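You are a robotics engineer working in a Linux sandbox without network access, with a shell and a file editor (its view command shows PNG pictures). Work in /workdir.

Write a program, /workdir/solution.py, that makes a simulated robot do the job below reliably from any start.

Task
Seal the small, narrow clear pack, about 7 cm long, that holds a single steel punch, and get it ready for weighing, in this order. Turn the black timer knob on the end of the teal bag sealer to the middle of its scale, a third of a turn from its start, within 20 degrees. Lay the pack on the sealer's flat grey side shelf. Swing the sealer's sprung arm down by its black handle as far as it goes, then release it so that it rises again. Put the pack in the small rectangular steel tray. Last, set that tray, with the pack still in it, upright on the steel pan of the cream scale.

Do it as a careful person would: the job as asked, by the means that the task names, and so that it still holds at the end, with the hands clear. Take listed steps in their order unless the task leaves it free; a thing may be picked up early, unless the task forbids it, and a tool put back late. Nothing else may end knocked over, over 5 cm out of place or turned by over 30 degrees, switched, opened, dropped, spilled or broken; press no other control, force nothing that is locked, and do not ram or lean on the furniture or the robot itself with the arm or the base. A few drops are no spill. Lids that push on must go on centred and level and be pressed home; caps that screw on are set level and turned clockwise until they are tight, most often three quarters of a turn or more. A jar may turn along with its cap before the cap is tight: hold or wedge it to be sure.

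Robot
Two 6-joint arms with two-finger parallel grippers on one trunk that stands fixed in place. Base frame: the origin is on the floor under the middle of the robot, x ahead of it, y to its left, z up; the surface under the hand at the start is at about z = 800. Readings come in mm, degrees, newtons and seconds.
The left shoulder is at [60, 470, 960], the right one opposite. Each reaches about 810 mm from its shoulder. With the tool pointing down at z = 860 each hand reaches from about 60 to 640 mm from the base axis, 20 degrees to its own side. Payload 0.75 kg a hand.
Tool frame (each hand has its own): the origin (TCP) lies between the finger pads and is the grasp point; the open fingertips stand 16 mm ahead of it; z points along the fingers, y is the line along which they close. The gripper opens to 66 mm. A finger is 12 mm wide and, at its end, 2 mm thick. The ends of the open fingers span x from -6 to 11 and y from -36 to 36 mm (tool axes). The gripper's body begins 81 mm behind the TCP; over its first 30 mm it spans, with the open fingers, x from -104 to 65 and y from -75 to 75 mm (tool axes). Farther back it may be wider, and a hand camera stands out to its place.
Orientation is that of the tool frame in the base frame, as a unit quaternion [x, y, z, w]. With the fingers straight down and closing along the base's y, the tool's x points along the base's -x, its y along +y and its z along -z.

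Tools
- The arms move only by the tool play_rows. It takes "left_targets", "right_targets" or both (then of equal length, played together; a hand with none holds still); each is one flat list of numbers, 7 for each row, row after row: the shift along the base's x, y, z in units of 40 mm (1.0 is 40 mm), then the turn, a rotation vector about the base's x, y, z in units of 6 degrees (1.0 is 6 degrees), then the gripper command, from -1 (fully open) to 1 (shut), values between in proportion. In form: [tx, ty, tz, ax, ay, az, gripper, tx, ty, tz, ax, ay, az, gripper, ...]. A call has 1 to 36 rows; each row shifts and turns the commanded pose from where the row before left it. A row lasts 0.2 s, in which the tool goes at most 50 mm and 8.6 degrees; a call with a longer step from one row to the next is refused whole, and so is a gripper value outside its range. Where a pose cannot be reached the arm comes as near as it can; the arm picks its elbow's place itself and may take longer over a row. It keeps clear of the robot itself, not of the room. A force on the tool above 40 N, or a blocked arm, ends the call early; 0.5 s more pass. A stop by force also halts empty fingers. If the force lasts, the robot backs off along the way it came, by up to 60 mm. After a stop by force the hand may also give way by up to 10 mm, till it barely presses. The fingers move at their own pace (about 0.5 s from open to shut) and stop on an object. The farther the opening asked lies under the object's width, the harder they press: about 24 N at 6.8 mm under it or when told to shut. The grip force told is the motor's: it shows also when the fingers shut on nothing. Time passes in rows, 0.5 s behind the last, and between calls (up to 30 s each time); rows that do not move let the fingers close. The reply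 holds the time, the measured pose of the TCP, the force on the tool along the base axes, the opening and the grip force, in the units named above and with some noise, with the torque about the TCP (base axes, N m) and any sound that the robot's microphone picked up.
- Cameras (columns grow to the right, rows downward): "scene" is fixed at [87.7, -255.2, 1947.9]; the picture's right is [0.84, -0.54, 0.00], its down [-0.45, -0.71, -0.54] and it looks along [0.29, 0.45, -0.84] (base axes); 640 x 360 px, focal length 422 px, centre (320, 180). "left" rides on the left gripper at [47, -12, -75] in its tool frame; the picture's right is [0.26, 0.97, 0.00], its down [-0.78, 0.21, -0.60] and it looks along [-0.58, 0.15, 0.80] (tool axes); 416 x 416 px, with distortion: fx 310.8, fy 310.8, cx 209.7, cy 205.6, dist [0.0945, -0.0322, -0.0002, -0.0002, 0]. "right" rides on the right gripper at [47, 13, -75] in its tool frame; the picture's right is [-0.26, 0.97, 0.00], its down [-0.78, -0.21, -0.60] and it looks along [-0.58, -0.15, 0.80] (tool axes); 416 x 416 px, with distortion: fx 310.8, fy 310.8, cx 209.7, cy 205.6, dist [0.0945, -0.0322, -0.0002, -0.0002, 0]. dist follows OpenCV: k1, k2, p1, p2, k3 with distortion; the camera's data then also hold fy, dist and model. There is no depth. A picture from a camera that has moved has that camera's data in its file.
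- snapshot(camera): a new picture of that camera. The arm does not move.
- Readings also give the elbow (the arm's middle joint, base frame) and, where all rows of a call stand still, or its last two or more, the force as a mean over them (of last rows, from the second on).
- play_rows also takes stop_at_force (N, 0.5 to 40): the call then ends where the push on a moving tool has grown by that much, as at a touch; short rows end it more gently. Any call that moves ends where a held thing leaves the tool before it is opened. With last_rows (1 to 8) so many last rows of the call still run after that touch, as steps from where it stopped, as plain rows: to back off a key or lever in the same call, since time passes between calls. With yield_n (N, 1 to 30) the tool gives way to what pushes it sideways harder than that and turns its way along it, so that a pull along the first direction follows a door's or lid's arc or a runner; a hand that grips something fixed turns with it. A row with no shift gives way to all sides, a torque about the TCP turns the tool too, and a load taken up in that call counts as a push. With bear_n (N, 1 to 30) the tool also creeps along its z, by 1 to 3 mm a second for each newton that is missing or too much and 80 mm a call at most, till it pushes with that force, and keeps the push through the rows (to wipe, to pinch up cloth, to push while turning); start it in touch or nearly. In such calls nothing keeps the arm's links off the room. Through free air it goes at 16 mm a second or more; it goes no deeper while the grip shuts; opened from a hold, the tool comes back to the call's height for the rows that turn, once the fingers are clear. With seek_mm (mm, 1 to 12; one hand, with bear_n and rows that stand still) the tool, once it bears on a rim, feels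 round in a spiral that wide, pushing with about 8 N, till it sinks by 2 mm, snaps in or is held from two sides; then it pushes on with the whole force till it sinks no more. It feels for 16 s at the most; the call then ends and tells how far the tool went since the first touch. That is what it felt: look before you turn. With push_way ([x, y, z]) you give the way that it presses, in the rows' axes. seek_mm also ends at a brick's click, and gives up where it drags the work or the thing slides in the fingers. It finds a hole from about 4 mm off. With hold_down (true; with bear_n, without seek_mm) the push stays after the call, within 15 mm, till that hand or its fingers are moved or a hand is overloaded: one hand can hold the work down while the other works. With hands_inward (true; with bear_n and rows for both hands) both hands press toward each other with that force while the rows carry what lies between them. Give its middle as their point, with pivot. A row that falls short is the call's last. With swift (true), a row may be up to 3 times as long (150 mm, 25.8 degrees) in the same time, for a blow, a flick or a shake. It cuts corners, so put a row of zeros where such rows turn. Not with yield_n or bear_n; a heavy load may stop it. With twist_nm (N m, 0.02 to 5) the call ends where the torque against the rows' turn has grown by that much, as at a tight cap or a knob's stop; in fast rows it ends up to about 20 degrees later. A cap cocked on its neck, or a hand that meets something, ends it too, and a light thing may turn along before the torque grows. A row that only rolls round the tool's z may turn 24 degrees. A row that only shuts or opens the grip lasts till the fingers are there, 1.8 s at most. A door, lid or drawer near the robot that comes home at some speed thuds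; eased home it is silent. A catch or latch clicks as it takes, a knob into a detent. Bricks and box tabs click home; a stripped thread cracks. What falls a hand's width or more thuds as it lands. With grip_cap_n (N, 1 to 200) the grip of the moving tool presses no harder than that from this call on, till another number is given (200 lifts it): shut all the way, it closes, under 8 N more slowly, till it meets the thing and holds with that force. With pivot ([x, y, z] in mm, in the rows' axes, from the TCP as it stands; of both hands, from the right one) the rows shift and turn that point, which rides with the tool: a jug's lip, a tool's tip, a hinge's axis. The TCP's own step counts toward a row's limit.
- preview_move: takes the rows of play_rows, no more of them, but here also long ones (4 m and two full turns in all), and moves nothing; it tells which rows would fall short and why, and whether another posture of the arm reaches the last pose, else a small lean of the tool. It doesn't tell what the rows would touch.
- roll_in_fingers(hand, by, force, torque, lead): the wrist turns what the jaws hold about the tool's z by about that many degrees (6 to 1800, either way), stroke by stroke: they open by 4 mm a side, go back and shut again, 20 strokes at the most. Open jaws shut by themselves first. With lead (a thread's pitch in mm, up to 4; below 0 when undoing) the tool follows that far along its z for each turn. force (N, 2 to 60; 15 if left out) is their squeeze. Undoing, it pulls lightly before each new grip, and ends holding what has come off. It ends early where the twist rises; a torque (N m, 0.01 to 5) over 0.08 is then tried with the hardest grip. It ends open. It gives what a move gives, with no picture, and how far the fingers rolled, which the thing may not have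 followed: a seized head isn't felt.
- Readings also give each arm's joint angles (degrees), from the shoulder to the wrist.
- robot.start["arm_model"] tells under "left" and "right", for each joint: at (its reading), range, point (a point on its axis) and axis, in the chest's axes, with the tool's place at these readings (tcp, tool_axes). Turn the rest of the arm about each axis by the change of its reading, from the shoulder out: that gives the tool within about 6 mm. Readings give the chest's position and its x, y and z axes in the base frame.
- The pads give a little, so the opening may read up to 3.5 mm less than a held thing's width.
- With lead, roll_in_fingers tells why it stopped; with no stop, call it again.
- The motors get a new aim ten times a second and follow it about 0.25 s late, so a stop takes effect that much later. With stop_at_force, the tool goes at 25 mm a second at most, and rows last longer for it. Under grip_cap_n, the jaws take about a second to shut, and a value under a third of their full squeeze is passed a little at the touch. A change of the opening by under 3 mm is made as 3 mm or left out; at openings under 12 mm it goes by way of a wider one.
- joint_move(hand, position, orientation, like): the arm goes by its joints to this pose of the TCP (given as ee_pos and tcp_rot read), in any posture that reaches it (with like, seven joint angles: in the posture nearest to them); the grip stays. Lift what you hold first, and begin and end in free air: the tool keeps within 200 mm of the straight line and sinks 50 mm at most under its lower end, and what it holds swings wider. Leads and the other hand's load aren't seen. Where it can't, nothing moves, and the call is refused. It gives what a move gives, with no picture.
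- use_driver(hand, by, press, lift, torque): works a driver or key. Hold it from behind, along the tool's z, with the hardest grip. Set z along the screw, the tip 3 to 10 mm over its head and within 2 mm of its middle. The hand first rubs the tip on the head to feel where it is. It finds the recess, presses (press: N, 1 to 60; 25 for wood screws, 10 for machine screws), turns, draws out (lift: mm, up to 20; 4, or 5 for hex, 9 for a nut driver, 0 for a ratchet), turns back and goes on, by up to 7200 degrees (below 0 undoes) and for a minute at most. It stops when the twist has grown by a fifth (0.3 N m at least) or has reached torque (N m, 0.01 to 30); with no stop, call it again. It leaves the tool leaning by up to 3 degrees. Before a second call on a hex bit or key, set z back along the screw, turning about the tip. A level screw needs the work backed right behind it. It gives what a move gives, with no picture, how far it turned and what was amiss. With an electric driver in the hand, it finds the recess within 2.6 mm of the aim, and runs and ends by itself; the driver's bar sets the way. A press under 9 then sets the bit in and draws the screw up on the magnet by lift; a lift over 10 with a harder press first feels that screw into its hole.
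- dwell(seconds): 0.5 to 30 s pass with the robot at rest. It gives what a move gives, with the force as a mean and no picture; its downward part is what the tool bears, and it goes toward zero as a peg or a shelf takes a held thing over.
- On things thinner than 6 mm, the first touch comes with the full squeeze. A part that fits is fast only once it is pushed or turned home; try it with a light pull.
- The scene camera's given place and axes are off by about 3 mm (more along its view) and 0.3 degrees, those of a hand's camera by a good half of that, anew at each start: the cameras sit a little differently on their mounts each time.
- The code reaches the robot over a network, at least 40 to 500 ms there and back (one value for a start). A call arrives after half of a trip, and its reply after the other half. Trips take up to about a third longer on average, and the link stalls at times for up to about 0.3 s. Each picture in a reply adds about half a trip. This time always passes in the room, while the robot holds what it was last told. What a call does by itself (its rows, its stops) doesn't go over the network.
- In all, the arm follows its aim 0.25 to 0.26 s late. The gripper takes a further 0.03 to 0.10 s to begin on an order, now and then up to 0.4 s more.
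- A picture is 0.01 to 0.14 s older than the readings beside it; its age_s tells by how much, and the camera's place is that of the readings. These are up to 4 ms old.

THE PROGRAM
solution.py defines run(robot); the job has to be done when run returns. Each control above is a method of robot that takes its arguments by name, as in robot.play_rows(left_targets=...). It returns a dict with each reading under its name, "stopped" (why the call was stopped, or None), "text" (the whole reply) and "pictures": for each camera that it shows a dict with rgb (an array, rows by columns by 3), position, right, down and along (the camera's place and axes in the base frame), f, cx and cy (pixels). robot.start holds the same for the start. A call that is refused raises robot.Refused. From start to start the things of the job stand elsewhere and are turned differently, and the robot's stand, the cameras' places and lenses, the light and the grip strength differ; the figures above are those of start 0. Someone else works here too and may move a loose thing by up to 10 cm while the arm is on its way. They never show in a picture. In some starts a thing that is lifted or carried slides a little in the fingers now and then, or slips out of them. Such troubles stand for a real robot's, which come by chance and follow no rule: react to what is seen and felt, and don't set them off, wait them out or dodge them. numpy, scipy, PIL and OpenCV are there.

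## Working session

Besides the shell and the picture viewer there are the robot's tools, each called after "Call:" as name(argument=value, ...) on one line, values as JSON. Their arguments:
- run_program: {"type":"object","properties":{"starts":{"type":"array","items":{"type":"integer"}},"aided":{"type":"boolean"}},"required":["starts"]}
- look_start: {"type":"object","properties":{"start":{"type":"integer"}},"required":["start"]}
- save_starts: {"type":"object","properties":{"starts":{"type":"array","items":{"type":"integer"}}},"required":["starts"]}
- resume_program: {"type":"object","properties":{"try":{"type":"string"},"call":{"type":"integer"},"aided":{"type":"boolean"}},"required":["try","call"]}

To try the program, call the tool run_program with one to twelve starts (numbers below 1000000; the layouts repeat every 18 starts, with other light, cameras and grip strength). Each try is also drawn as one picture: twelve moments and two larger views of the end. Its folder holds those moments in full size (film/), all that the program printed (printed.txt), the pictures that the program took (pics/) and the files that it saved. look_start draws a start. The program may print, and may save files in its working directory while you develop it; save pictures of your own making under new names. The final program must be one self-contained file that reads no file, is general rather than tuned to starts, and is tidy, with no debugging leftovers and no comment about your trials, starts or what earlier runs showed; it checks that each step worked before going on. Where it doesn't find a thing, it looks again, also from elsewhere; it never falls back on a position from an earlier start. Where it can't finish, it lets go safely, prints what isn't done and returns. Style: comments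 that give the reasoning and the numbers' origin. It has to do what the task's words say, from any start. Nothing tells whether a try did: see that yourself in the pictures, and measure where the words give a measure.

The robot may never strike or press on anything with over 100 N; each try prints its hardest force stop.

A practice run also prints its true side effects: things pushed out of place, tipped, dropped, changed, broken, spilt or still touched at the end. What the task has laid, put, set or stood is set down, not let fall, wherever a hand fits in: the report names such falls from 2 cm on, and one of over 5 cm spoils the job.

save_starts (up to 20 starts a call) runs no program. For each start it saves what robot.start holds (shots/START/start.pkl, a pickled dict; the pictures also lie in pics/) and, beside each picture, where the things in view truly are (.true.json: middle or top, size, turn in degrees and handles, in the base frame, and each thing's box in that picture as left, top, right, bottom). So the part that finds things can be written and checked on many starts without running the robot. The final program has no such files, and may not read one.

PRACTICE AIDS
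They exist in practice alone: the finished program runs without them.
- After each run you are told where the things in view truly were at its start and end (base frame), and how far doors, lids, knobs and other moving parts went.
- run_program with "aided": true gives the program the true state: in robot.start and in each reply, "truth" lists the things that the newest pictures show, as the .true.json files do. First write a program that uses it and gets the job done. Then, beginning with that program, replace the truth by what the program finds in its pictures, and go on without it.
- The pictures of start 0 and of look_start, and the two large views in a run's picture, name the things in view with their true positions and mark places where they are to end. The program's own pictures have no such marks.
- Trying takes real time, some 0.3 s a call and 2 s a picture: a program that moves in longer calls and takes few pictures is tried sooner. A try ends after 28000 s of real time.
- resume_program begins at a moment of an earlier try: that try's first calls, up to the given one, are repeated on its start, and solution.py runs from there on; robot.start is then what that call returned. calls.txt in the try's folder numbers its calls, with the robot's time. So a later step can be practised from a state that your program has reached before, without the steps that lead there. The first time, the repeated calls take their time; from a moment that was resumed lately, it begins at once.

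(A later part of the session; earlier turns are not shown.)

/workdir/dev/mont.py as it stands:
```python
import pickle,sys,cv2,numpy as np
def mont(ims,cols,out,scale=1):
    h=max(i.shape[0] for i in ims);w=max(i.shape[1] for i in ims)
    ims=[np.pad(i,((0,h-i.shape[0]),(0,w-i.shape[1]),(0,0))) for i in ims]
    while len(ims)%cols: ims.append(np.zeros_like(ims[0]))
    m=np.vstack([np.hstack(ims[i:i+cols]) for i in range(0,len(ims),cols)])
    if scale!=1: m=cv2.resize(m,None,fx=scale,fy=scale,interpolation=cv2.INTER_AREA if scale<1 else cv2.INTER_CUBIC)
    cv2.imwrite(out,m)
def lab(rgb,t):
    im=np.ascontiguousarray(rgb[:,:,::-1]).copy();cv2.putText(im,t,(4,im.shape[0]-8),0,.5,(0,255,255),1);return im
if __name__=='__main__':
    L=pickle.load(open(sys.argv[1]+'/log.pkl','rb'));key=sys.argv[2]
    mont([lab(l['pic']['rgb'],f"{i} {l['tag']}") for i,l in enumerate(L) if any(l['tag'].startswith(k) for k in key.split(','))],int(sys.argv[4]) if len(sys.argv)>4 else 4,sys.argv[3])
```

Call:
run_program(starts=[3,6,5,8], aided=true)

```text
start 3: the program ran to its end; ended at 62 s after 55 calls; force stops 0; side effects: sealer arm was not taken as far as it goes; picture: runs/009_start3/film.png
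truly, at the start (base frame, mm): sealing time dial middle [371.0, 200.0, 833.0], turned to 0.0 degrees (shut 0.0, open 240.0); wrapped punch middle [451.0, -30.0, 808.0], turned -152.0 degrees; sealer tray top [560.0, 148.0, 875.0], turned -90.0 degrees; sealer arm middle [559.0, 200.0, 976.0], turned to -0.0 degrees (shut 0.0, open 22.0); parts tray top [360.0, -130.0, 804.0], turned 5.0 degrees; small parts tray middle [360.0, -130.0, 810.0], turned 5.0 degrees; scale pan top [654.0, -99.0, 870.0], turned 90.0 degrees
truly, at the end (base frame, mm): sealing time dial middle [371.0, 200.0, 833.0], turned to 24.7 degrees (shut 0.0, open 240.0); wrapped punch middle [451.0, -30.0, 808.0], turned -152.0 degrees; sealer tray top [560.0, 148.0, 875.0], turned -90.0 degrees; sealer arm middle [559.0, 200.0, 976.0], turned to -0.0 degrees (shut 0.0, open 22.0); parts tray top [360.0, -130.0, 804.0], turned 5.0 degrees; small parts tray middle [360.0, -130.0, 810.0], turned 5.0 degrees; scale pan top [654.0, -99.0, 870.0], turned 90.0 degrees; bag sealer middle [580.0, 139.0, 857.0], turned -90.0 degrees; parts scale middle [687.0, -99.0, 835.0], turned 90.0 degrees
truly, parts that move: sealing time dial turns from 0 (shut) to 240 (open) degrees: 0 at the start, 0 to 24.7 on the way, 24.7 at the end; sealer arm turns from 0 (shut) to 22 (open) degrees: -0 at the start, -0 to -0 on the way, -0 at the end
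 [359.2 217.4 835.2] cmd [ 6.8 -4.  -4.4] got [ 6.7 -4.3 -3.1] f [-8.  6.  5.] w 43.7  
42 46.7 l play shut<shut [357.5 214.  831.9] cmd [0. 0. 0.] got [-1.7 -3.4 -3.3] f [-4.  2.  1.] w 0.0  
43 47.5 l play shut<shut [357.5 214.  831.9] cmd [0. 0. 0.] got [0. 0. 0.] f [-4.  0.  1.] w 0.0  
44 48.7 l play open<set_timer [360.1 217.1 832.7] cmd [0. 0. 0.] got [2.6 3.1 0.8] f [-5.  3.  2.] w 43.7  
45 49.7 l play reach<set_timer [343.6 225.  842.7] cmd [-19.1   8.4  13.8] got [-16.5   7.9  10. ] f [  7.  -8. -11.] w 43.7  
46 51.6 l play reach<set_timer [331.3 216.6 860.2] cmd [-11.1 -10.1  14.5] got [-12.3  -8.4  17.5] f [-3. 10.  2.] w 43.7  
47 52.6 l play open<set_timer [331.  216.9 860. ] cmd [0. 0. 0.] got [-0.3  0.3 -0.2] f [-4.  9.  1.] w 65.5  
48 snap 5 left dial
DIAL [ 0.6 15.  -3.2] [-0.4  0.8  3.2] 0.99 -108.36440500669124 true -108.8
49 53.9 l play open<set_timer [330.9 216.9 859.9] cmd [0. 0. 0.] got [-0.1  0.  -0.1] f [-4. 10.  1.] w 43.7  
50 55.6 l play reach<set_timer [342.9 219.2 850.3] cmd [ 11.7   8.3 -13.7] got [12.   2.3 -9.6] f [ 2. -3.  7.] w 43.7  
51 56.4 l play reach<set_timer [343.  224.7 847. ] cmd [-0.3  6.  -4.1] got [ 0.1  5.5 -3.3] f [ 1. -5.  4.] w 43.7  
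52 57.5 l play reach<set_timer [348.5 225.8 835.4] cmd [ 9.5 -3.9 -7.9] got [  5.5   1.1 -11.6] f [-6.  6.  6.] w 43.7  
53 58.2 l play reach<set_timer [353.  221.4 838.5] cmd [ 4.  -5.   3.7] got [ 4.5 -4.4  3.1] f [-5.  6.  4.] w 43.7  
54 59.2 l play reach<set_timer [359.2 217.8 834.5] cmd [ 6.4 -3.7 -4.3] got [ 6.2 -3.6 -4. ] f [-6.  6.  7.] w 43.7  
55 61.5 l play shut<shut [357.4 213.5 831.8] cmd [0. 0. 0.] got [-1.8 -4.3 -2.7] f [-1.  2. -3.] w 0.0  stopped in row 1 (left hand): the held thing left the tool; the commanded pose is now the measured one
Traceback (most recent call last):
  File "solution.py", line 1299, in run
    j.set_timer();j.park();j.sealer=find_sealer(j.snapscene('survey'));print('sealer',j.sealer.origin,j.sealer.yaw)
    ~~~~~~~~~~~^^
  File "solution.py", line 1206, in set_timer
    arm.shut(20)
    ~~~~~~~~^^^^
  File "solution.py", line 1294, in shut
    _shut(a,f)
    ~~~~~^^^^^
  File "solution.py", line 986, in shut
    self.play(self.pose, grip_cap_n=force)
    ~~~~~~~~~^^^^^^^^^^^^^^^^^^^^^^^^^^^^^
  File "solution.py", line 951, in play
    raise Trouble(f"the {self.hand} arm was {self.stopped}")
<run_path>.Trouble: the left arm was stopped in row 1 (left hand): the held thing left the tool; the commanded pose is now the measured one

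start 6: the program ran to its end; ended at 208 s after 155 calls; force stops 0; side effects: bag single is still touched; picture: runs/009_start6/film.png
truly, at the start (base frame, mm): sealing time dial middle [371.0, 200.0, 833.0], turned to 0.0 degrees (shut 0.0, open 240.0); wrapped punch middle [468.0, -2.0, 808.0], turned -82.0 degrees; sealer tray top [560.0, 148.0, 875.0], turned -90.0 degrees; sealer arm middle [559.0, 200.0, 976.0], turned to -0.0 degrees (shut 0.0, open 22.0); parts tray top [419.0, -160.0, 804.0], turned -135.0 degrees; small parts tray middle [419.0, -160.0, 810.0], turned -135.0 degrees; scale pan top [654.0, -99.0, 870.0], turned 90.0 degrees
truly, at the end (base frame, mm): sealing time dial middle [371.0, 200.0, 833.0], turned to 119.4 degrees (shut 0.0, open 240.0); wrapped punch middle [490.0, 123.0, 893.0]; sealer tray top [560.0, 148.0, 875.0], turned -90.0 degrees; sealer arm middle [559.0, 200.0, 976.0], turned to -0.0 degrees (shut 0.0, open 22.0); parts tray top [419.0, -160.0, 804.0], turned -135.0 degrees; small parts tray middle [419.0, -160.0, 810.0], turned -135.0 degrees; scale pan top [654.0, -99.0, 870.0], turned 90.0 degrees; bag sealer middle [580.0, 138.0, 857.0], turned -90.0 degrees; parts scale middle [687.0, -99.0, 835.0], turned 90.0 degrees; tare key middle [777.0, -20.0, 857.0], slid to -0.0 (shut 0.0, open 2.0); scale's power key middle [777.0, -55.0, 857.0], slid to -0.0 (shut 0.0, open 2.0)
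truly, parts that move: sealing time dial turns from 0 (shut) to 240 (open) degrees: 0 at the start, 0 to 119.4 on the way, 119.4 at the end; sealer arm turns from 0 (shut) to 22 (open) degrees: -0 at the start, -0 to 22 on the way, -0 at the end; tare key slides from 0 (shut) to 2 (open) mm: -0 at the start, -0 to -0 on the way, -0 at the end; scale's power key slides from 0 (shut) to 2 (open) mm: -0 at the start, -0 to -0 on the way, -0 at the end
 2.] w 55.8  
139 189.0 r play press_on<lower [505.7 104.3 909.2] cmd [ 0.  0. -4.] got [0.2 0.5 0. ] f [10. 13.  4.] w 55.8  
140 190.0 r play press_on<lower [505.6 104.  907.6] cmd [ 0.  0. -4.] got [-0.1 -0.3 -1.6] f [10. 12.  4.] w 55.8  
141 191.0 r play press_on<lower [505.2 103.9 905.2] cmd [ 0.  0. -4.] got [-0.4 -0.1 -2.4] f [ 8. 12.  4.] w 55.8  
142 192.0 r play press_on<lower [505.2 104.4 905.5] cmd [ 0.  0. -4.] got [0.  0.5 0.3] f [3. 4. 5.] w 55.8  
143 192.9 r play press_on<lower [505.2 104.6 903.9] cmd [ 0.  0. -4.] got [ 0.   0.2 -1.6] f [5. 7. 5.] w 55.8  
144 193.9 r play press_on<lower [505.3 104.6 900.1] cmd [ 0.  0. -4.] got [ 0.1  0.  -3.8] f [4. 5. 6.] w 55.8  
145 194.9 r play press_on<lower [505.6 104.9 897. ] cmd [ 0.  0. -4.] got [ 0.3  0.3 -3.1] f [6. 7. 5.] w 55.8  
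146 195.9 r play press_on<lower [505.7 105.  893.6] cmd [ 0.  0. -4.] got [ 0.1  0.1 -3.4] f [6. 8. 6.] w 55.8  
147 196.8 r play press_on<lower [505.7 105.1 891.5] cmd [ 0.  0. -4.] got [ 0.   0.1 -2.1] f [6. 9. 8.] w 55.8  
148 197.8 r play press_on<lower [505.6 105.9 890.3] cmd [ 0.  0. -4.] got [-0.1  0.8 -1.2] f [ 1. -0.  7.] w 55.9  
149 198.8 r play press_on<lower [506.1 106.1 887.9] cmd [ 0.  0. -4.] got [ 0.5  0.2 -2.4] f [-2. -2.  8.] w 55.9  
150 199.8 r play press_on<lower [506.6 106.5 887.4] cmd [ 0.  0. -4.] got [ 0.5  0.4 -0.5] f [5. 6. 9.] w 55.9  
151 200.8 r play lower<take [505.9 106.1 886.3] cmd [0.  0.  8.9] got [-0.7 -0.4 -1.1] f [2. 3. 4.] w 55.9  
152 snap 15 right down5
153 205.3 r play shut<shut [512.1 101.  886.2] cmd [0. 0. 0.] got [ 6.2 -5.1 -0.1] f [12. 12.  5.] w 12.4  
154 206.3 r play shut<shut [512.1 101.  886.2] cmd [0. 0. 0.] got [0. 0. 0.] f [11. 12.  5.] w 12.4  
155 208.2 r play reach<take [497.9 105.1 900.4] cmd [-6.2  2.8 40. ] got [-14.2   4.1  14.2] f [-12. -17.  -6.] w 3.9  
Traceback (most recent call last):
  File "solution.py", line 1303, in run
    arm,aims=j.take(PACK,tray_goals(j.tray));like=plan_placing(arm.hand,arm.joints,PACK,arm.grip,aims,j.boxes('pack'))[0]*arm.grip
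             ~~~~~~^^^^^^^^^^^^^^^^^^^^^^^^^
  File "solution.py", line 1168, in take
    arm.reach(plan.tool + (HOVER + early) * Z, 6, mm=10)
    ~~~~~~~~~^^^^^^^^^^^^^^^^^^^^^^^^^^^^^^^^^^^^^^^^^^^
  File "solution.py", line 956, in reach
    self.play(stop, mm=mm)
    ~~~~~~~~~^^^^^^^^^^^^^
  File "solution.py", line 947, in play
    raise Trouble(f"the {name} slipped out of the fingers")
<run_path>.Trouble: the pack slipped out of the fingers

start 5: the program ran to its end; ended at 254 s after 232 calls; force stops 0; side effects: none; picture: runs/009_start5/film.png
truly, at the start (base frame, mm): sealing time dial middle [321.0, 200.0, 833.0], turned to 0.0 degrees (shut 0.0, open 240.0); wrapped punch middle [319.0, -29.0, 808.0], turned 158.0 degrees; sealer tray top [510.0, 148.0, 875.0], turned -90.0 degrees; sealer arm middle [509.0, 200.0, 976.0], turned to -0.0 degrees (shut 0.0, open 22.0); parts tray top [317.0, -207.0, 804.0], turned -105.0 degrees; small parts tray middle [317.0, -207.0, 810.0], turned -105.0 degrees; scale pan top [604.0, -99.0, 870.0], turned 90.0 degrees; bag sealer middle [530.0, 139.0, 857.0], turned -90.0 degrees
truly, at the end (base frame, mm): sealing time dial middle [321.0, 200.0, 833.0], turned to 119.2 degrees (shut 0.0, open 240.0); wrapped punch middle [608.0, -97.0, 890.0]; sealer tray top [510.0, 148.0, 875.0], turned -90.0 degrees; sealer arm middle [509.0, 200.0, 976.0], turned to -0.0 degrees (shut 0.0, open 22.0); parts tray top [604.0, -97.0, 874.0], turned -147.0 degrees; small parts tray middle [604.0, -97.0, 880.0], turned -147.0 degrees; scale pan top [604.0, -99.0, 870.0], turned 90.0 degrees
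truly, parts that move: sealing time dial turns from 0 (shut) to 240 (open) degrees: 0 at the start, 0 to 137.8 on the way, 119.2 at the end; sealer arm turns from 0 (shut) to 22 (open) degrees: -0 at the start, -0 to 22 on the way, -0 at the end; tare key slides from 0 (shut) to 2 (open) mm: -0 at the start, -0 to -0 on the way, -0 at the end; scale's power key slides from 0 (shut) to 2 (open) mm: -0 at the start, -0 to -0 on the way, -0 at the end
13.2] f [-14. -10.  -4.] w 2.3  
211 235.0 r play reach<follow [ 553.5 -151.   927.9] cmd [65.2 23.3  0.4] got [66.8 23.9 -2.2] f [-20. -10.  -3.] w 2.3  
212 236.3 r play reach<follow [ 616.5 -128.9  928.2] cmd [63.6 22.7  3. ] got [63.  22.1  0.3] f [-25. -17.  -6.] w 2.3  
213 237.1 r play reach<put [ 618.2 -127.8  930.3] cmd [0.6 0.6 2.7] got [1.7 1.1 2.1] f [-27. -18.  -6.] w 2.3  
214 238.1 r play lower<put [ 618.9 -127.3  922.8] cmd [ -1.1  -0.5 -11.4] got [ 0.7  0.5 -7.5] f [6. 4. 5.] w 2.3  
215 239.1 r play lower<put [ 617.  -128.6  906.7] cmd [ -1.8  -1.  -11.9] got [ -1.9  -1.3 -16.1] f [9. 5. 4.] w 2.3  
216 239.8 r play lower<put [ 616.9 -128.6  906.2] cmd [ 0.1  0.3 -2.8] got [-0.1  0.  -0.5] f [-15.  -9.  -1.] w 2.3  
217 240.6 r play press_on<lower [ 617.5 -128.   906.4] cmd [ 0.  0. -4.] got [0.6 0.6 0.2] f [1. 1. 4.] w 2.3  
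218 241.4 r play press_on<lower [ 616.9 -127.1  901.8] cmd [ 0.  0. -4.] got [-0.6  0.9 -4.6] f [1. 2. 4.] w 2.3  
219 242.1 r play press_on<lower [ 617.6 -126.7  900.1] cmd [ 0.  0. -4.] got [ 0.7  0.4 -1.7] f [5. 3. 4.] w 2.3  
220 242.9 r play press_on<lower [ 618.  -126.7  897.9] cmd [ 0.  0. -4.] got [ 0.4  0.  -2.2] f [6. 4. 6.] w 2.3  
221 243.6 r play press_on<lower [ 618.  -126.1  896.7] cmd [ 0.  0. -4.] got [ 0.   0.6 -1.2] f [3. 1. 7.] w 2.3  
222 244.5 r play press_on<lower [ 619.  -125.3  895.1] cmd [ 0.  0. -4.] got [ 1.   0.8 -1.6] f [ 5.  3. 11.] w 2.5  
223 245.2 r play lower<put [ 619.3 -125.1  895.1] cmd [0. 0. 8.] got [0.3 0.2 0. ] f [-6. -4.  2.] w 2.5  
224 246.2 r play open<put [ 619.5 -126.8  895.1] cmd [0. 0. 0.] got [ 0.2 -1.7  0. ] f [-3. -4.  3.] w 19.6  
225 247.9 r play reach<put [ 616.  -128.3  923.5] cmd [ 0.  0. 50.] got [-3.5 -1.5 28.4] f [-12.  -8.  -7.] w 19.6  
226 248.8 r play reach<put [ 620.2 -125.9  932.9] cmd [ 3.5  1.5 21.6] got [4.2 2.4 9.4] f [ 9.  5. -5.] w 19.6  
227 249.6 r play reach<put [ 620.4 -124.9  942.7] cmd [-0.7 -0.9 12.2] got [0.2 1.  9.8] f [ 0.  1. -8.] w 19.6  
228 250.7 r play open<aim_camera [ 620.9 -124.9  946.7] cmd [0. 0. 0.] got [0.5 0.  4. ] f [13.  8. -4.] w 66.0  
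229 252.0 r join go<aim_camera [ 530.7 -136.9  916.8] cmd [-1.   0.3 27.9] got [-90.2 -12.  -29.9] f [21. 14. -2.] w 66.0 [36. 36. 66. -2. 61.  7.] 
230 snap 22 right tray
231 253.8 r join go<park [ 310.8 -469.8 1150.2] cmd [-6.4 -0.2  5.7] got [-219.9 -332.9  233.4] f [13.  0.  8.] w 66.0 [  0. -17.  91.  -0. 108.  -0.] 
232 snap 23 scene end
TRAY [ 1.8 -2.3 70. ] PACK [-3.4  2.2  4. ]

start 8: the program ran to its end; ended at 250 s after 208 calls; force stops 0; side effects: none; picture: runs/009_start8/film.png
truly, at the start (base frame, mm): sealing time dial middle [321.0, 150.0, 833.0], turned to 0.0 degrees (shut 0.0, open 240.0); wrapped punch middle [413.0, -57.0, 808.0], turned 99.0 degrees; sealer tray top [510.0, 98.0, 875.0], turned -90.0 degrees; sealer arm middle [509.0, 150.0, 976.0], turned to -0.0 degrees (shut 0.0, open 22.0); parts tray top [363.0, -152.0, 804.0], turned 72.0 degrees; small parts tray middle [363.0, -152.0, 810.0], turned 72.0 degrees; scale pan top [604.0, -149.0, 870.0], turned 90.0 degrees
truly, at the end (base frame, mm): sealing time dial middle [321.0, 148.0, 833.0], turned to 124.4 degrees (shut 0.0, open 240.0); wrapped punch middle [601.0, -148.0, 890.0]; sealer tray top [510.0, 97.0, 875.0], turned -90.0 degrees; sealer arm middle [509.0, 149.0, 976.0], turned to -0.0 degrees (shut 0.0, open 22.0); parts tray top [600.0, -148.0, 874.0], turned 64.0 degrees; small parts tray middle [600.0, -148.0, 880.0], turned 64.0 degrees; scale pan top [604.0, -149.0, 870.0], turned 90.0 degrees
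truly, parts that move: sealing time dial turns from 0 (shut) to 240 (open) degrees: 0 at the start, 0 to 124.4 on the way, 124.4 at the end; sealer arm turns from 0 (shut) to 22 (open) degrees: -0 at the start, -0 to 22 on the way, -0 at the end; tare key slides from 0 (shut) to 2 (open) mm: -0 at the start, -0 to -0 on the way, -0 at the end; scale's power key slides from 0 (shut) to 2 (open) mm: -0 at the start, -0 to -0 on the way, -0 at the end
llow [ 443.5 -137.2  943. ] cmd [122.5   2.8   1.2] got [124.1   5.3  13.1] f [-15. -11.  -5.] w 2.4  
188 228.9 r play reach<follow [ 443.  -139.5  931.5] cmd [ -1.6  -2.5 -11.9] got [ -0.5  -2.3 -11.5] f [-17. -11.  -5.] w 2.4  
189 231.1 r play reach<follow [ 562.2 -136.   929. ] cmd [123.4   5.4  -0.4] got [119.2   3.5  -2.5] f [-26. -15.  -6.] w 2.4  
190 232.0 r play reach<put [ 568.5 -133.3  931.3] cmd [4.2 1.9 2.1] got [6.3 2.7 2.3] f [-28. -16.  -7.] w 2.4  
191 233.1 r play lower<put [ 568.6 -133.   920.7] cmd [ -2.1  -0.8 -12.2] got [  0.1   0.3 -10.6] f [11.  6.  4.] w 2.4  
192 234.2 r play lower<put [ 566.8 -132.8  910.4] cmd [-2.2 -1.1 -9.6] got [ -1.8   0.2 -10.3] f [10.  6.  4.] w 2.4  
193 235.1 r play lower<put [ 566.3 -134.2  903.6] cmd [-0.4 -1.3 -6.3] got [-0.5 -1.4 -6.8] f [10.  6.  4.] w 2.4  
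194 236.0 r play press_on<lower [ 566.2 -134.4  900.2] cmd [ 0.  0. -4.] got [-0.1 -0.2 -3.4] f [10.  5.  5.] w 2.4  
195 236.9 r play press_on<lower [ 566.5 -134.5  899.4] cmd [ 0.  0. -4.] got [ 0.3 -0.1 -0.8] f [3. 1. 4.] w 2.4  
196 237.8 r play press_on<lower [ 566.6 -134.3  895.7] cmd [ 0.  0. -4.] got [ 0.1  0.2 -3.7] f [10.  6.  6.] w 2.4  
197 238.6 r play press_on<lower [ 567.1 -134.1  894.4] cmd [ 0.  0. -4.] got [ 0.5  0.2 -1.3] f [7. 5. 8.] w 2.4  
198 239.5 r play press_on<lower [ 567.8 -133.4  893.6] cmd [ 0.  0. -4.] got [ 0.7  0.7 -0.8] f [16.  8. 12.] w 2.4  
199 240.3 r play lower<put [ 566.3 -134.1  894.3] cmd [0.  0.  7.2] got [-1.5 -0.7  0.7] f [-24. -14.  -3.] w 2.4  
200 241.2 r play open<put [ 565.8 -133.4  894.4] cmd [0. 0. 0.] got [-0.5  0.7  0.1] f [-26. -15.  -3.] w 20.2  
201 243.1 r play reach<put [ 564.2 -134.4  924.3] cmd [ 0.  0. 50.] got [-1.6 -1.  29.9] f [-12.  -7.  -8.] w 20.2  
202 244.3 r play reach<put [ 566.  -133.4  935.5] cmd [ 1.6  1.  20.1] got [ 1.8  1.  11.2] f [-0. -0. -8.] w 20.2  
203 245.2 r play reach<put [ 567.5 -132.7  944.6] cmd [-0.2  0.   8.9] got [1.5 0.7 9.1] f [-2. -1. -8.] w 20.2  
204 246.3 r play open<aim_camera [ 568.9 -132.   947.8] cmd [0. 0. 0.] got [1.4 0.7 3.2] f [23. 14.  2.] w 65.9  
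205 247.8 r join go<aim_camera [ 538.8 -212.2  920. ] cmd [ 1.5 -0.4 24.7] got [-30.1 -80.2 -27.8] f [23. 11. -1.] w 65.9 [ 24.  31.  74.  13.  62. -41.] 
206 snap 21 right tray
207 249.8 r join go<park [ 310.6 -468.8 1150.4] cmd [-6.2 -1.2  5.5] got [-228.2 -256.6  230.4] f [12.  0.  9.] w 65.9 [  0. -18.  91.   0. 108.  -0.] 
208 snap 22 scene end
TRAY [ 0.6  1.9 70. ] PACK [ 0.4 -0.9  4. ]
```

```bash
cd /workdir; cut -c1-190 runs/009_start3/printed.txt | head -50; grep DIAL runs/009_start*/printed.txt runs/008*/printed.txt; python3 dev/mont.py runs/009_start3 dial pics/m.png 3
```

```text
1 snap 0 scene survey
sealer [374.8 204.6 800. ] 0.07070209160861578
2 2.4 l join go<set_timer [ 396.7  221.9 1211. ] cmd [-0.1 -1.7  1.5] got [  96.2 -247.8   52.9] f [1. 1. 8.] w 66.0 [ 23. -15.  94.  34.  57. -16.] 
3 4.2 l join go<set_timer [ 391.9   97.6 1298.9] cmd [-0.9 -0.3  1.5] got [  -4.8 -124.3   87.9] f [4. 2. 2.] w 66.0 [ 46. -11.  96.  67.   5. -31.] 
4 6.0 l join go<set_timer [ 350.    93.  1209.3] cmd [-0.8  0.2  0.4] got [-41.9  -4.6 -89.6] f [2. 1. 5.] w 66.0 [ 70.  -7. 100. 104. -48. -50.] 
5 7.5 l join go<set_timer [308.8 203.  883.6] cmd [ 0.3  1.5 -0.5] got [ -41.2  110.  -325.7] f [-0. -4.  6.] w 66.0 [ 70.   8. 134. 105. -48. -50.] 
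6 snap 1 left dial
DIAL [-1.  15.5 -4.9] [-0.3  1.2  2.9] 0.98 -121.55675658649507 true -120.0
7 8.7 l play reach<set_timer [330.2 215.7 855.8] cmd [ 22.3  12.5 -27.8] got [ 21.4  12.7 -27.8] f [ 0. -4.  5.] w 66.0  
8 snap 2 left dial
DIAL [ 0.4 15.1 -3.4] [-0.3  0.9  3.2] 0.99 -119.18281904903539 true -120.0
9 9.9 l play open<set_timer [330.4 216.1 855.3] cmd [0. 0. 0.] got [ 0.2  0.4 -0.5] f [ 0. -4.  6.] w 43.9  
10 11.8 l play reach<set_timer [343.8 224.7 844.6] cmd [12.   9.2 -9.4] got [ 13.4   8.6 -10.7] f [ 1. -4.  7.] w 43.9  
11 12.8 l play reach<set_timer [348.2 226.1 836.5] cmd [ 8.5 -3.8 -5.7] got [ 4.4  1.4 -8.1] f [-6.  5.  8.] w 43.9  
12 13.6 l play reach<set_timer [353.5 221.9 838.1] cmd [ 4.1 -5.2  2.4] got [ 5.3 -4.2  1.6] f [-5.  9.  6.] w 43.9  
13 14.6 l play reach<set_timer [358.2 216.8 833.9] cmd [ 5.7 -4.  -4.2] got [ 4.7 -5.1 -4.2] f [-5.  6.  7.] w 43.9  
14 16.6 l play shut<shut [357.2 214.4 832. ] cmd [0. 0. 0.] got [-1.  -2.4 -1.9] f [-3.  0.  6.] w 0.0  
15 17.4 l play shut<shut [357.3 214.4 831.9] cmd [0. 0. 0.] got [ 0.1  0.  -0.1] f [-4.  1.  6.] w 0.0  
16 18.6 l play open<set_timer [358.7 216.7 831.2] cmd [0. 0. 0.] got [ 1.4  2.3 -0.7] f [-1.  4.  3.] w 43.9  
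17 19.6 l play reach<set_timer [343.3 224.7 842.4] cmd [-19.1   8.5  13.7] got [-15.4   8.   11.2] f [  6.  -7. -12.] w 43.9  
18 21.4 l play reach<set_timer [330.  216.6 860.6] cmd [-10.9  -9.6  14.8] got [-13.3  -8.1  18.2] f [-3. 10.  2.] w 43.9  
19 22.4 l play open<set_timer [330.3 216.2 861.4] cmd [0. 0. 0.] got [ 0.3 -0.4  0.8] f [-3.  9.  1.] w 65.8  
20 snap 3 left dial
DIAL [ 0.5 14.5 -3.5] [-0.3  0.9  3.6] 0.99 -117.37571285755081 true -118.2
21 23.6 l play open<set_timer [330.  215.1 861.8] cmd [0. 0. 0.] got [-0.3 -1.1  0.4] f [-0.  5.  0.] w 43.9  
22 25.4 l play reach<set_timer [344.8 220.5 850.4] cmd [ 12.5   9.6 -16. ] got [ 14.8   5.4 -11.4] f [ 2. -3.  7.] w 43.9  
23 26.2 l play reach<set_timer [343.  224.3 846.8] cmd [-2.3  4.2 -4.6] got [-1.8  3.8 -3.6] f [ 1. -4.  6.] w 43.9  
24 27.2 l play reach<set_timer [349.1 226.3 835.2] cmd [ 9.5 -4.  -8.1] got [  6.1   2.  -11.6] f [-7.  7.  6.] w 43.9  
25 28.0 l play reach<set_timer [351.5 219.9 837.7] cmd [ 3.4 -6.   3.5] got [ 2.4 -6.4  2.5] f [-4.  8.  7.] w 43.9  
26 29.0 l play reach<set_timer [359.7 215.8 835.4] cmd [ 7.9 -2.7 -3.9] got [ 8.2 -4.1 -2.3] f [-7.  7.  6.] w 43.9  
27 29.8 l play reach<set_timer [361.2 214.2 836.2] cmd [-0.3  1.4 -1.6] got [ 1.5 -1.6  0.8] f [-2. -0.  4.] w 43.9  
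28 30.6 l play reach<set_timer [360.  216.6 833.8] cmd [-1.8  3.  -2.4] got [-1.2  2.4 -2.4] f [ 4. -2.  7.] w 43.9  
29 32.4 l play shut<shut [357.1 216.3 831. ] cmd [0. 0. 0.] got [-2.9 -0.3 -2.8] f [-2. -2.  5.] w 0.0  
30 33.2 l play shut<shut [357.2 216.6 830.9] cmd [0. 0. 0.] got [ 0.1  0.3 -0.1] f [-2. -1.  4.] w 0.0  
31 34.2 l play open<set_timer [357.6 217.4 830.5] cmd [0. 0. 0.] got [ 0.4  0.8 -0.4] f [ 1. -3.  2.] w 43.7  
32 35.2 l play reach<set_timer [340.  227.4 837.6] cmd [-19.    8.5  13.8] got [-17.6  10.    7.1] f [  6.  -7. -12.] w 43.7  
33 37.0 l play reach<set_timer [331.8 216.5 861.1] cmd [ -7.4 -12.9  19.5] got [ -8.2 -10.9  23.5] f [-2.  8. -0.] w 43.7  
34 38.0 l play open<set_timer [332.6 214.8 862.2] cmd [0. 0. 0.] got [ 0.8 -1.7  1.1] f [0. 1. 1.] w 65.8  
35 snap 4 left dial
DIAL [ 0.4 15.  -3.5] [-0.4  0.8  3.3] 0.98 -111.05153807100879 true -111.4
36 39.4 l play open<set_timer [332.2 214.9 862. ] cmd [0. 0. 0.] got [-0.4  0.1 -0.2] f [-0.  6.  1.] w 43.7  
37 41.1 l play reach<set_timer [344.5 221.5 850.1] cmd [ 10.2  10.3 -16.1] got [ 12.3   6.6 -11.9] f [ 2. -5.  7.] w 43.7  
38 42.0 l play reach<set_timer [343.  225.4 846.6] cmd [-2.1  3.7 -4.2] got [-1.5  3.9 -3.5] f [ 3. -4.  8.] w 43.7  
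39 43.0 l play reach<set_timer [347.8 224.9 836.4] cmd [ 9.4 -4.6 -7.8] got [  4.8  -0.5 -10.2] f [-7.  6.  7.] w 43.7  
40 43.8 l play reach<set_timer [352.5 221.7 838.3] cmd [ 4.6 -4.1  2.4] got [ 4.7 -3.2  1.9] f [-7.  7.  6.] w 43.7  
41 44.7 l play reach<set_timer [359.2 217.4 835.2] cmd [ 6.8 -4.  -4.4] got [ 6.7 -4.3 -3.1] f [-8.  6.  5.] w 43.7  
42 46.7 l play shut<shut [357.5 214.  831.9] cmd [0. 0. 0.] got [-1.7 -3.4 -3.3] f [-4.  2.  1.] w 0.0  
43 47.5 l play shut<shut [357.5 214.  831.9] cmd [0. 0. 0.] got [0. 0. 0.] f [-4.  0.  1.] w 0.0  
44 48.7 l play open<set_timer [360.1 217.1 832.7] cmd [0. 0. 0.] got [2.6 3.1 0.8] f [-5.  3.  2.] w 43.7  
45 49.7 l play reach<set_timer [343.6 225.  842.7] cmd [-19.1   8.4  13.8] got [-16.5   7.9  10. ] f [  7.  -8. -11.] w 43.7  
runs/009_start3/printed.txt:DIAL [-1.  15.5 -4.9] [-0.3  1.2  2.9] 0.98 -121.55675658649507 true -120.0
runs/009_start3/printed.txt:DIAL [ 0.4 15.1 -3.4] [-0.3  0.9  3.2] 0.99 -119.18281904903539 true -120.0
runs/009_start3/printed.txt:DIAL [ 0.5 14.5 -3.5] [-0.3  0.9  3.6] 0.99 -117.37571285755081 true -118.2
runs/009_start3/printed.txt:DIAL [ 0.4 15.  -3.5] [-0.4  0.8  3.3] 0.98 -111.05153807100879 true -111.4
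runs/009_start3/printed.txt:DIAL [ 0.6 15.  -3.2] [-0.4  0.8  3.2] 0.99 -108.36440500669124 true -108.8
runs/009_start5/printed.txt:DIAL [ 1.4  9.8 -2.5] [ 2.  -2.   1.6] 0.99 -122.76981480434974 true -120.0
runs/009_start5/printed.txt:DIAL [ 3.4  6.9 -1. ] [ 1.8 -2.8  1.5] 0.98 -118.997217490733 true -120.0
runs/009_start5/printed.txt:DIAL [2.3 7.8 0.9] [ 1.3 -2.4  1.2] 0.99 -67.94611367242246 true -65.8
runs/009_start5/printed.txt:DIAL [2.3 7.5 0.8] [ 1.3 -2.3  1. ] 1.0 18.470105193154602 true 17.80000000000001
runs/009_start5/printed.txt:DIAL [3.5 6.9 4.7] [1.5 2.6 2. ] 0.93 -1.8077249104510706 true -0.7999999999999972
runs/009_start6/printed.txt:DIAL [ 4.  10.6 -3.4] [1.1 0.5 1.4] 0.99 -120.55281498500982 true -120.0
runs/009_start6/printed.txt:DIAL [ 4.9 11.4 -2.2] [1.  0.3 1.3] 0.98 -119.31545228916279 true -120.0
runs/009_start6/printed.txt:DIAL [ 5.1 11.6 -2.7] [1.  0.2 1.2] 1.0 -49.1455214542893 true -51.2
runs/009_start6/printed.txt:DIAL [ 4.8 11.7 -2.6] [1.  0.2 1.2] 1.0 -0.10125979232388525 true -0.5999999999999943
runs/009_start8/printed.txt:DIAL [ 2.8  2.5 -4.2] [-0.   4.6 -0.6] 0.97 -124.67503340962524 true -120.0
runs/009_start8/printed.txt:DIAL [ 3.1  1.4 -2.7] [0.3 6.5 1.2] 0.9 -124.11715158345064 true -120.0
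runs/009_start8/printed.txt:DIAL [ 3.7  2.3 -3. ] [0.1 6.4 0.5] 0.94 -60.24845739235511 true -53.099999999999994
runs/009_start8/printed.txt:DIAL [ 3.   1.4 -3.3] [0.3 6.  1.2] 0.9 3.819385180686049 true 4.400000000000006
runs/008_start0/printed.txt:DIAL [-0.7  4.5  1.2] [-0.2 -1.8  1. ] 0.99 -121.11996593011412 true -120.0
runs/008_start0/printed.txt:DIAL [-0.2  2.7  1.7] [-0.2 -2.3  1.1] 0.97 -117.85165309922974 true -120.0
runs/008_start0/printed.txt:DIAL [-0.3  3.6  1.6] [-0.4 -2.2  0.5] 0.99 -46.035415062775755 true -46.8
runs/008_start0/printed.txt:DIAL [-0.3  3.7  2.1] [-0.4 -2.2  0.3] 0.99 7.026217539225219 true 6.799999999999997
runs/008_start1/printed.txt:DIAL [ 0.6 -4.1  1.4] [ 2.5 -2.5 -1.7] 0.97 -118.06067226328334 true -120.0
runs/008_start1/printed.txt:DIAL [ 0.7 -3.7  1.8] [ 2.2 -2.4 -2.2] 0.97 -116.45824689935158 true -120.0
runs/008_start1/printed.txt:DIAL [ 0.2 -3.9  1.8] [ 2.4 -2.4 -1.8] 0.97 -54.84426478068756 true -51.8
runs/008_start1/printed.txt:DIAL [ 0.3 -3.8  1.8] [ 2.4 -2.4 -2. ] 0.99 -1.2719338929998325 true 4.799999999999997
runs/008_start17/printed.txt:DIAL [ 0.3  7.2 -3.7] [ 0.3 -0.5  1.7] 0.99 -123.44927037615834 true -120.0
runs/008_start17/printed.txt:DIAL [ 2.5  6.9 -2.4] [ 0.1 -1.2  1.8] 0.99 -120.361668715578 true -120.0
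runs/008_start17/printed.txt:DIAL [ 2.2  6.8 -2. ] [ 0.1 -1.2  1.9] 0.99 -48.98247358690604 true -49.0
runs/008_start17/printed.txt:DIAL [ 2.8  6.4 -2.2] [ 0.2 -1.   2.2] 1.0 4.302478108347662 true 6.0
```

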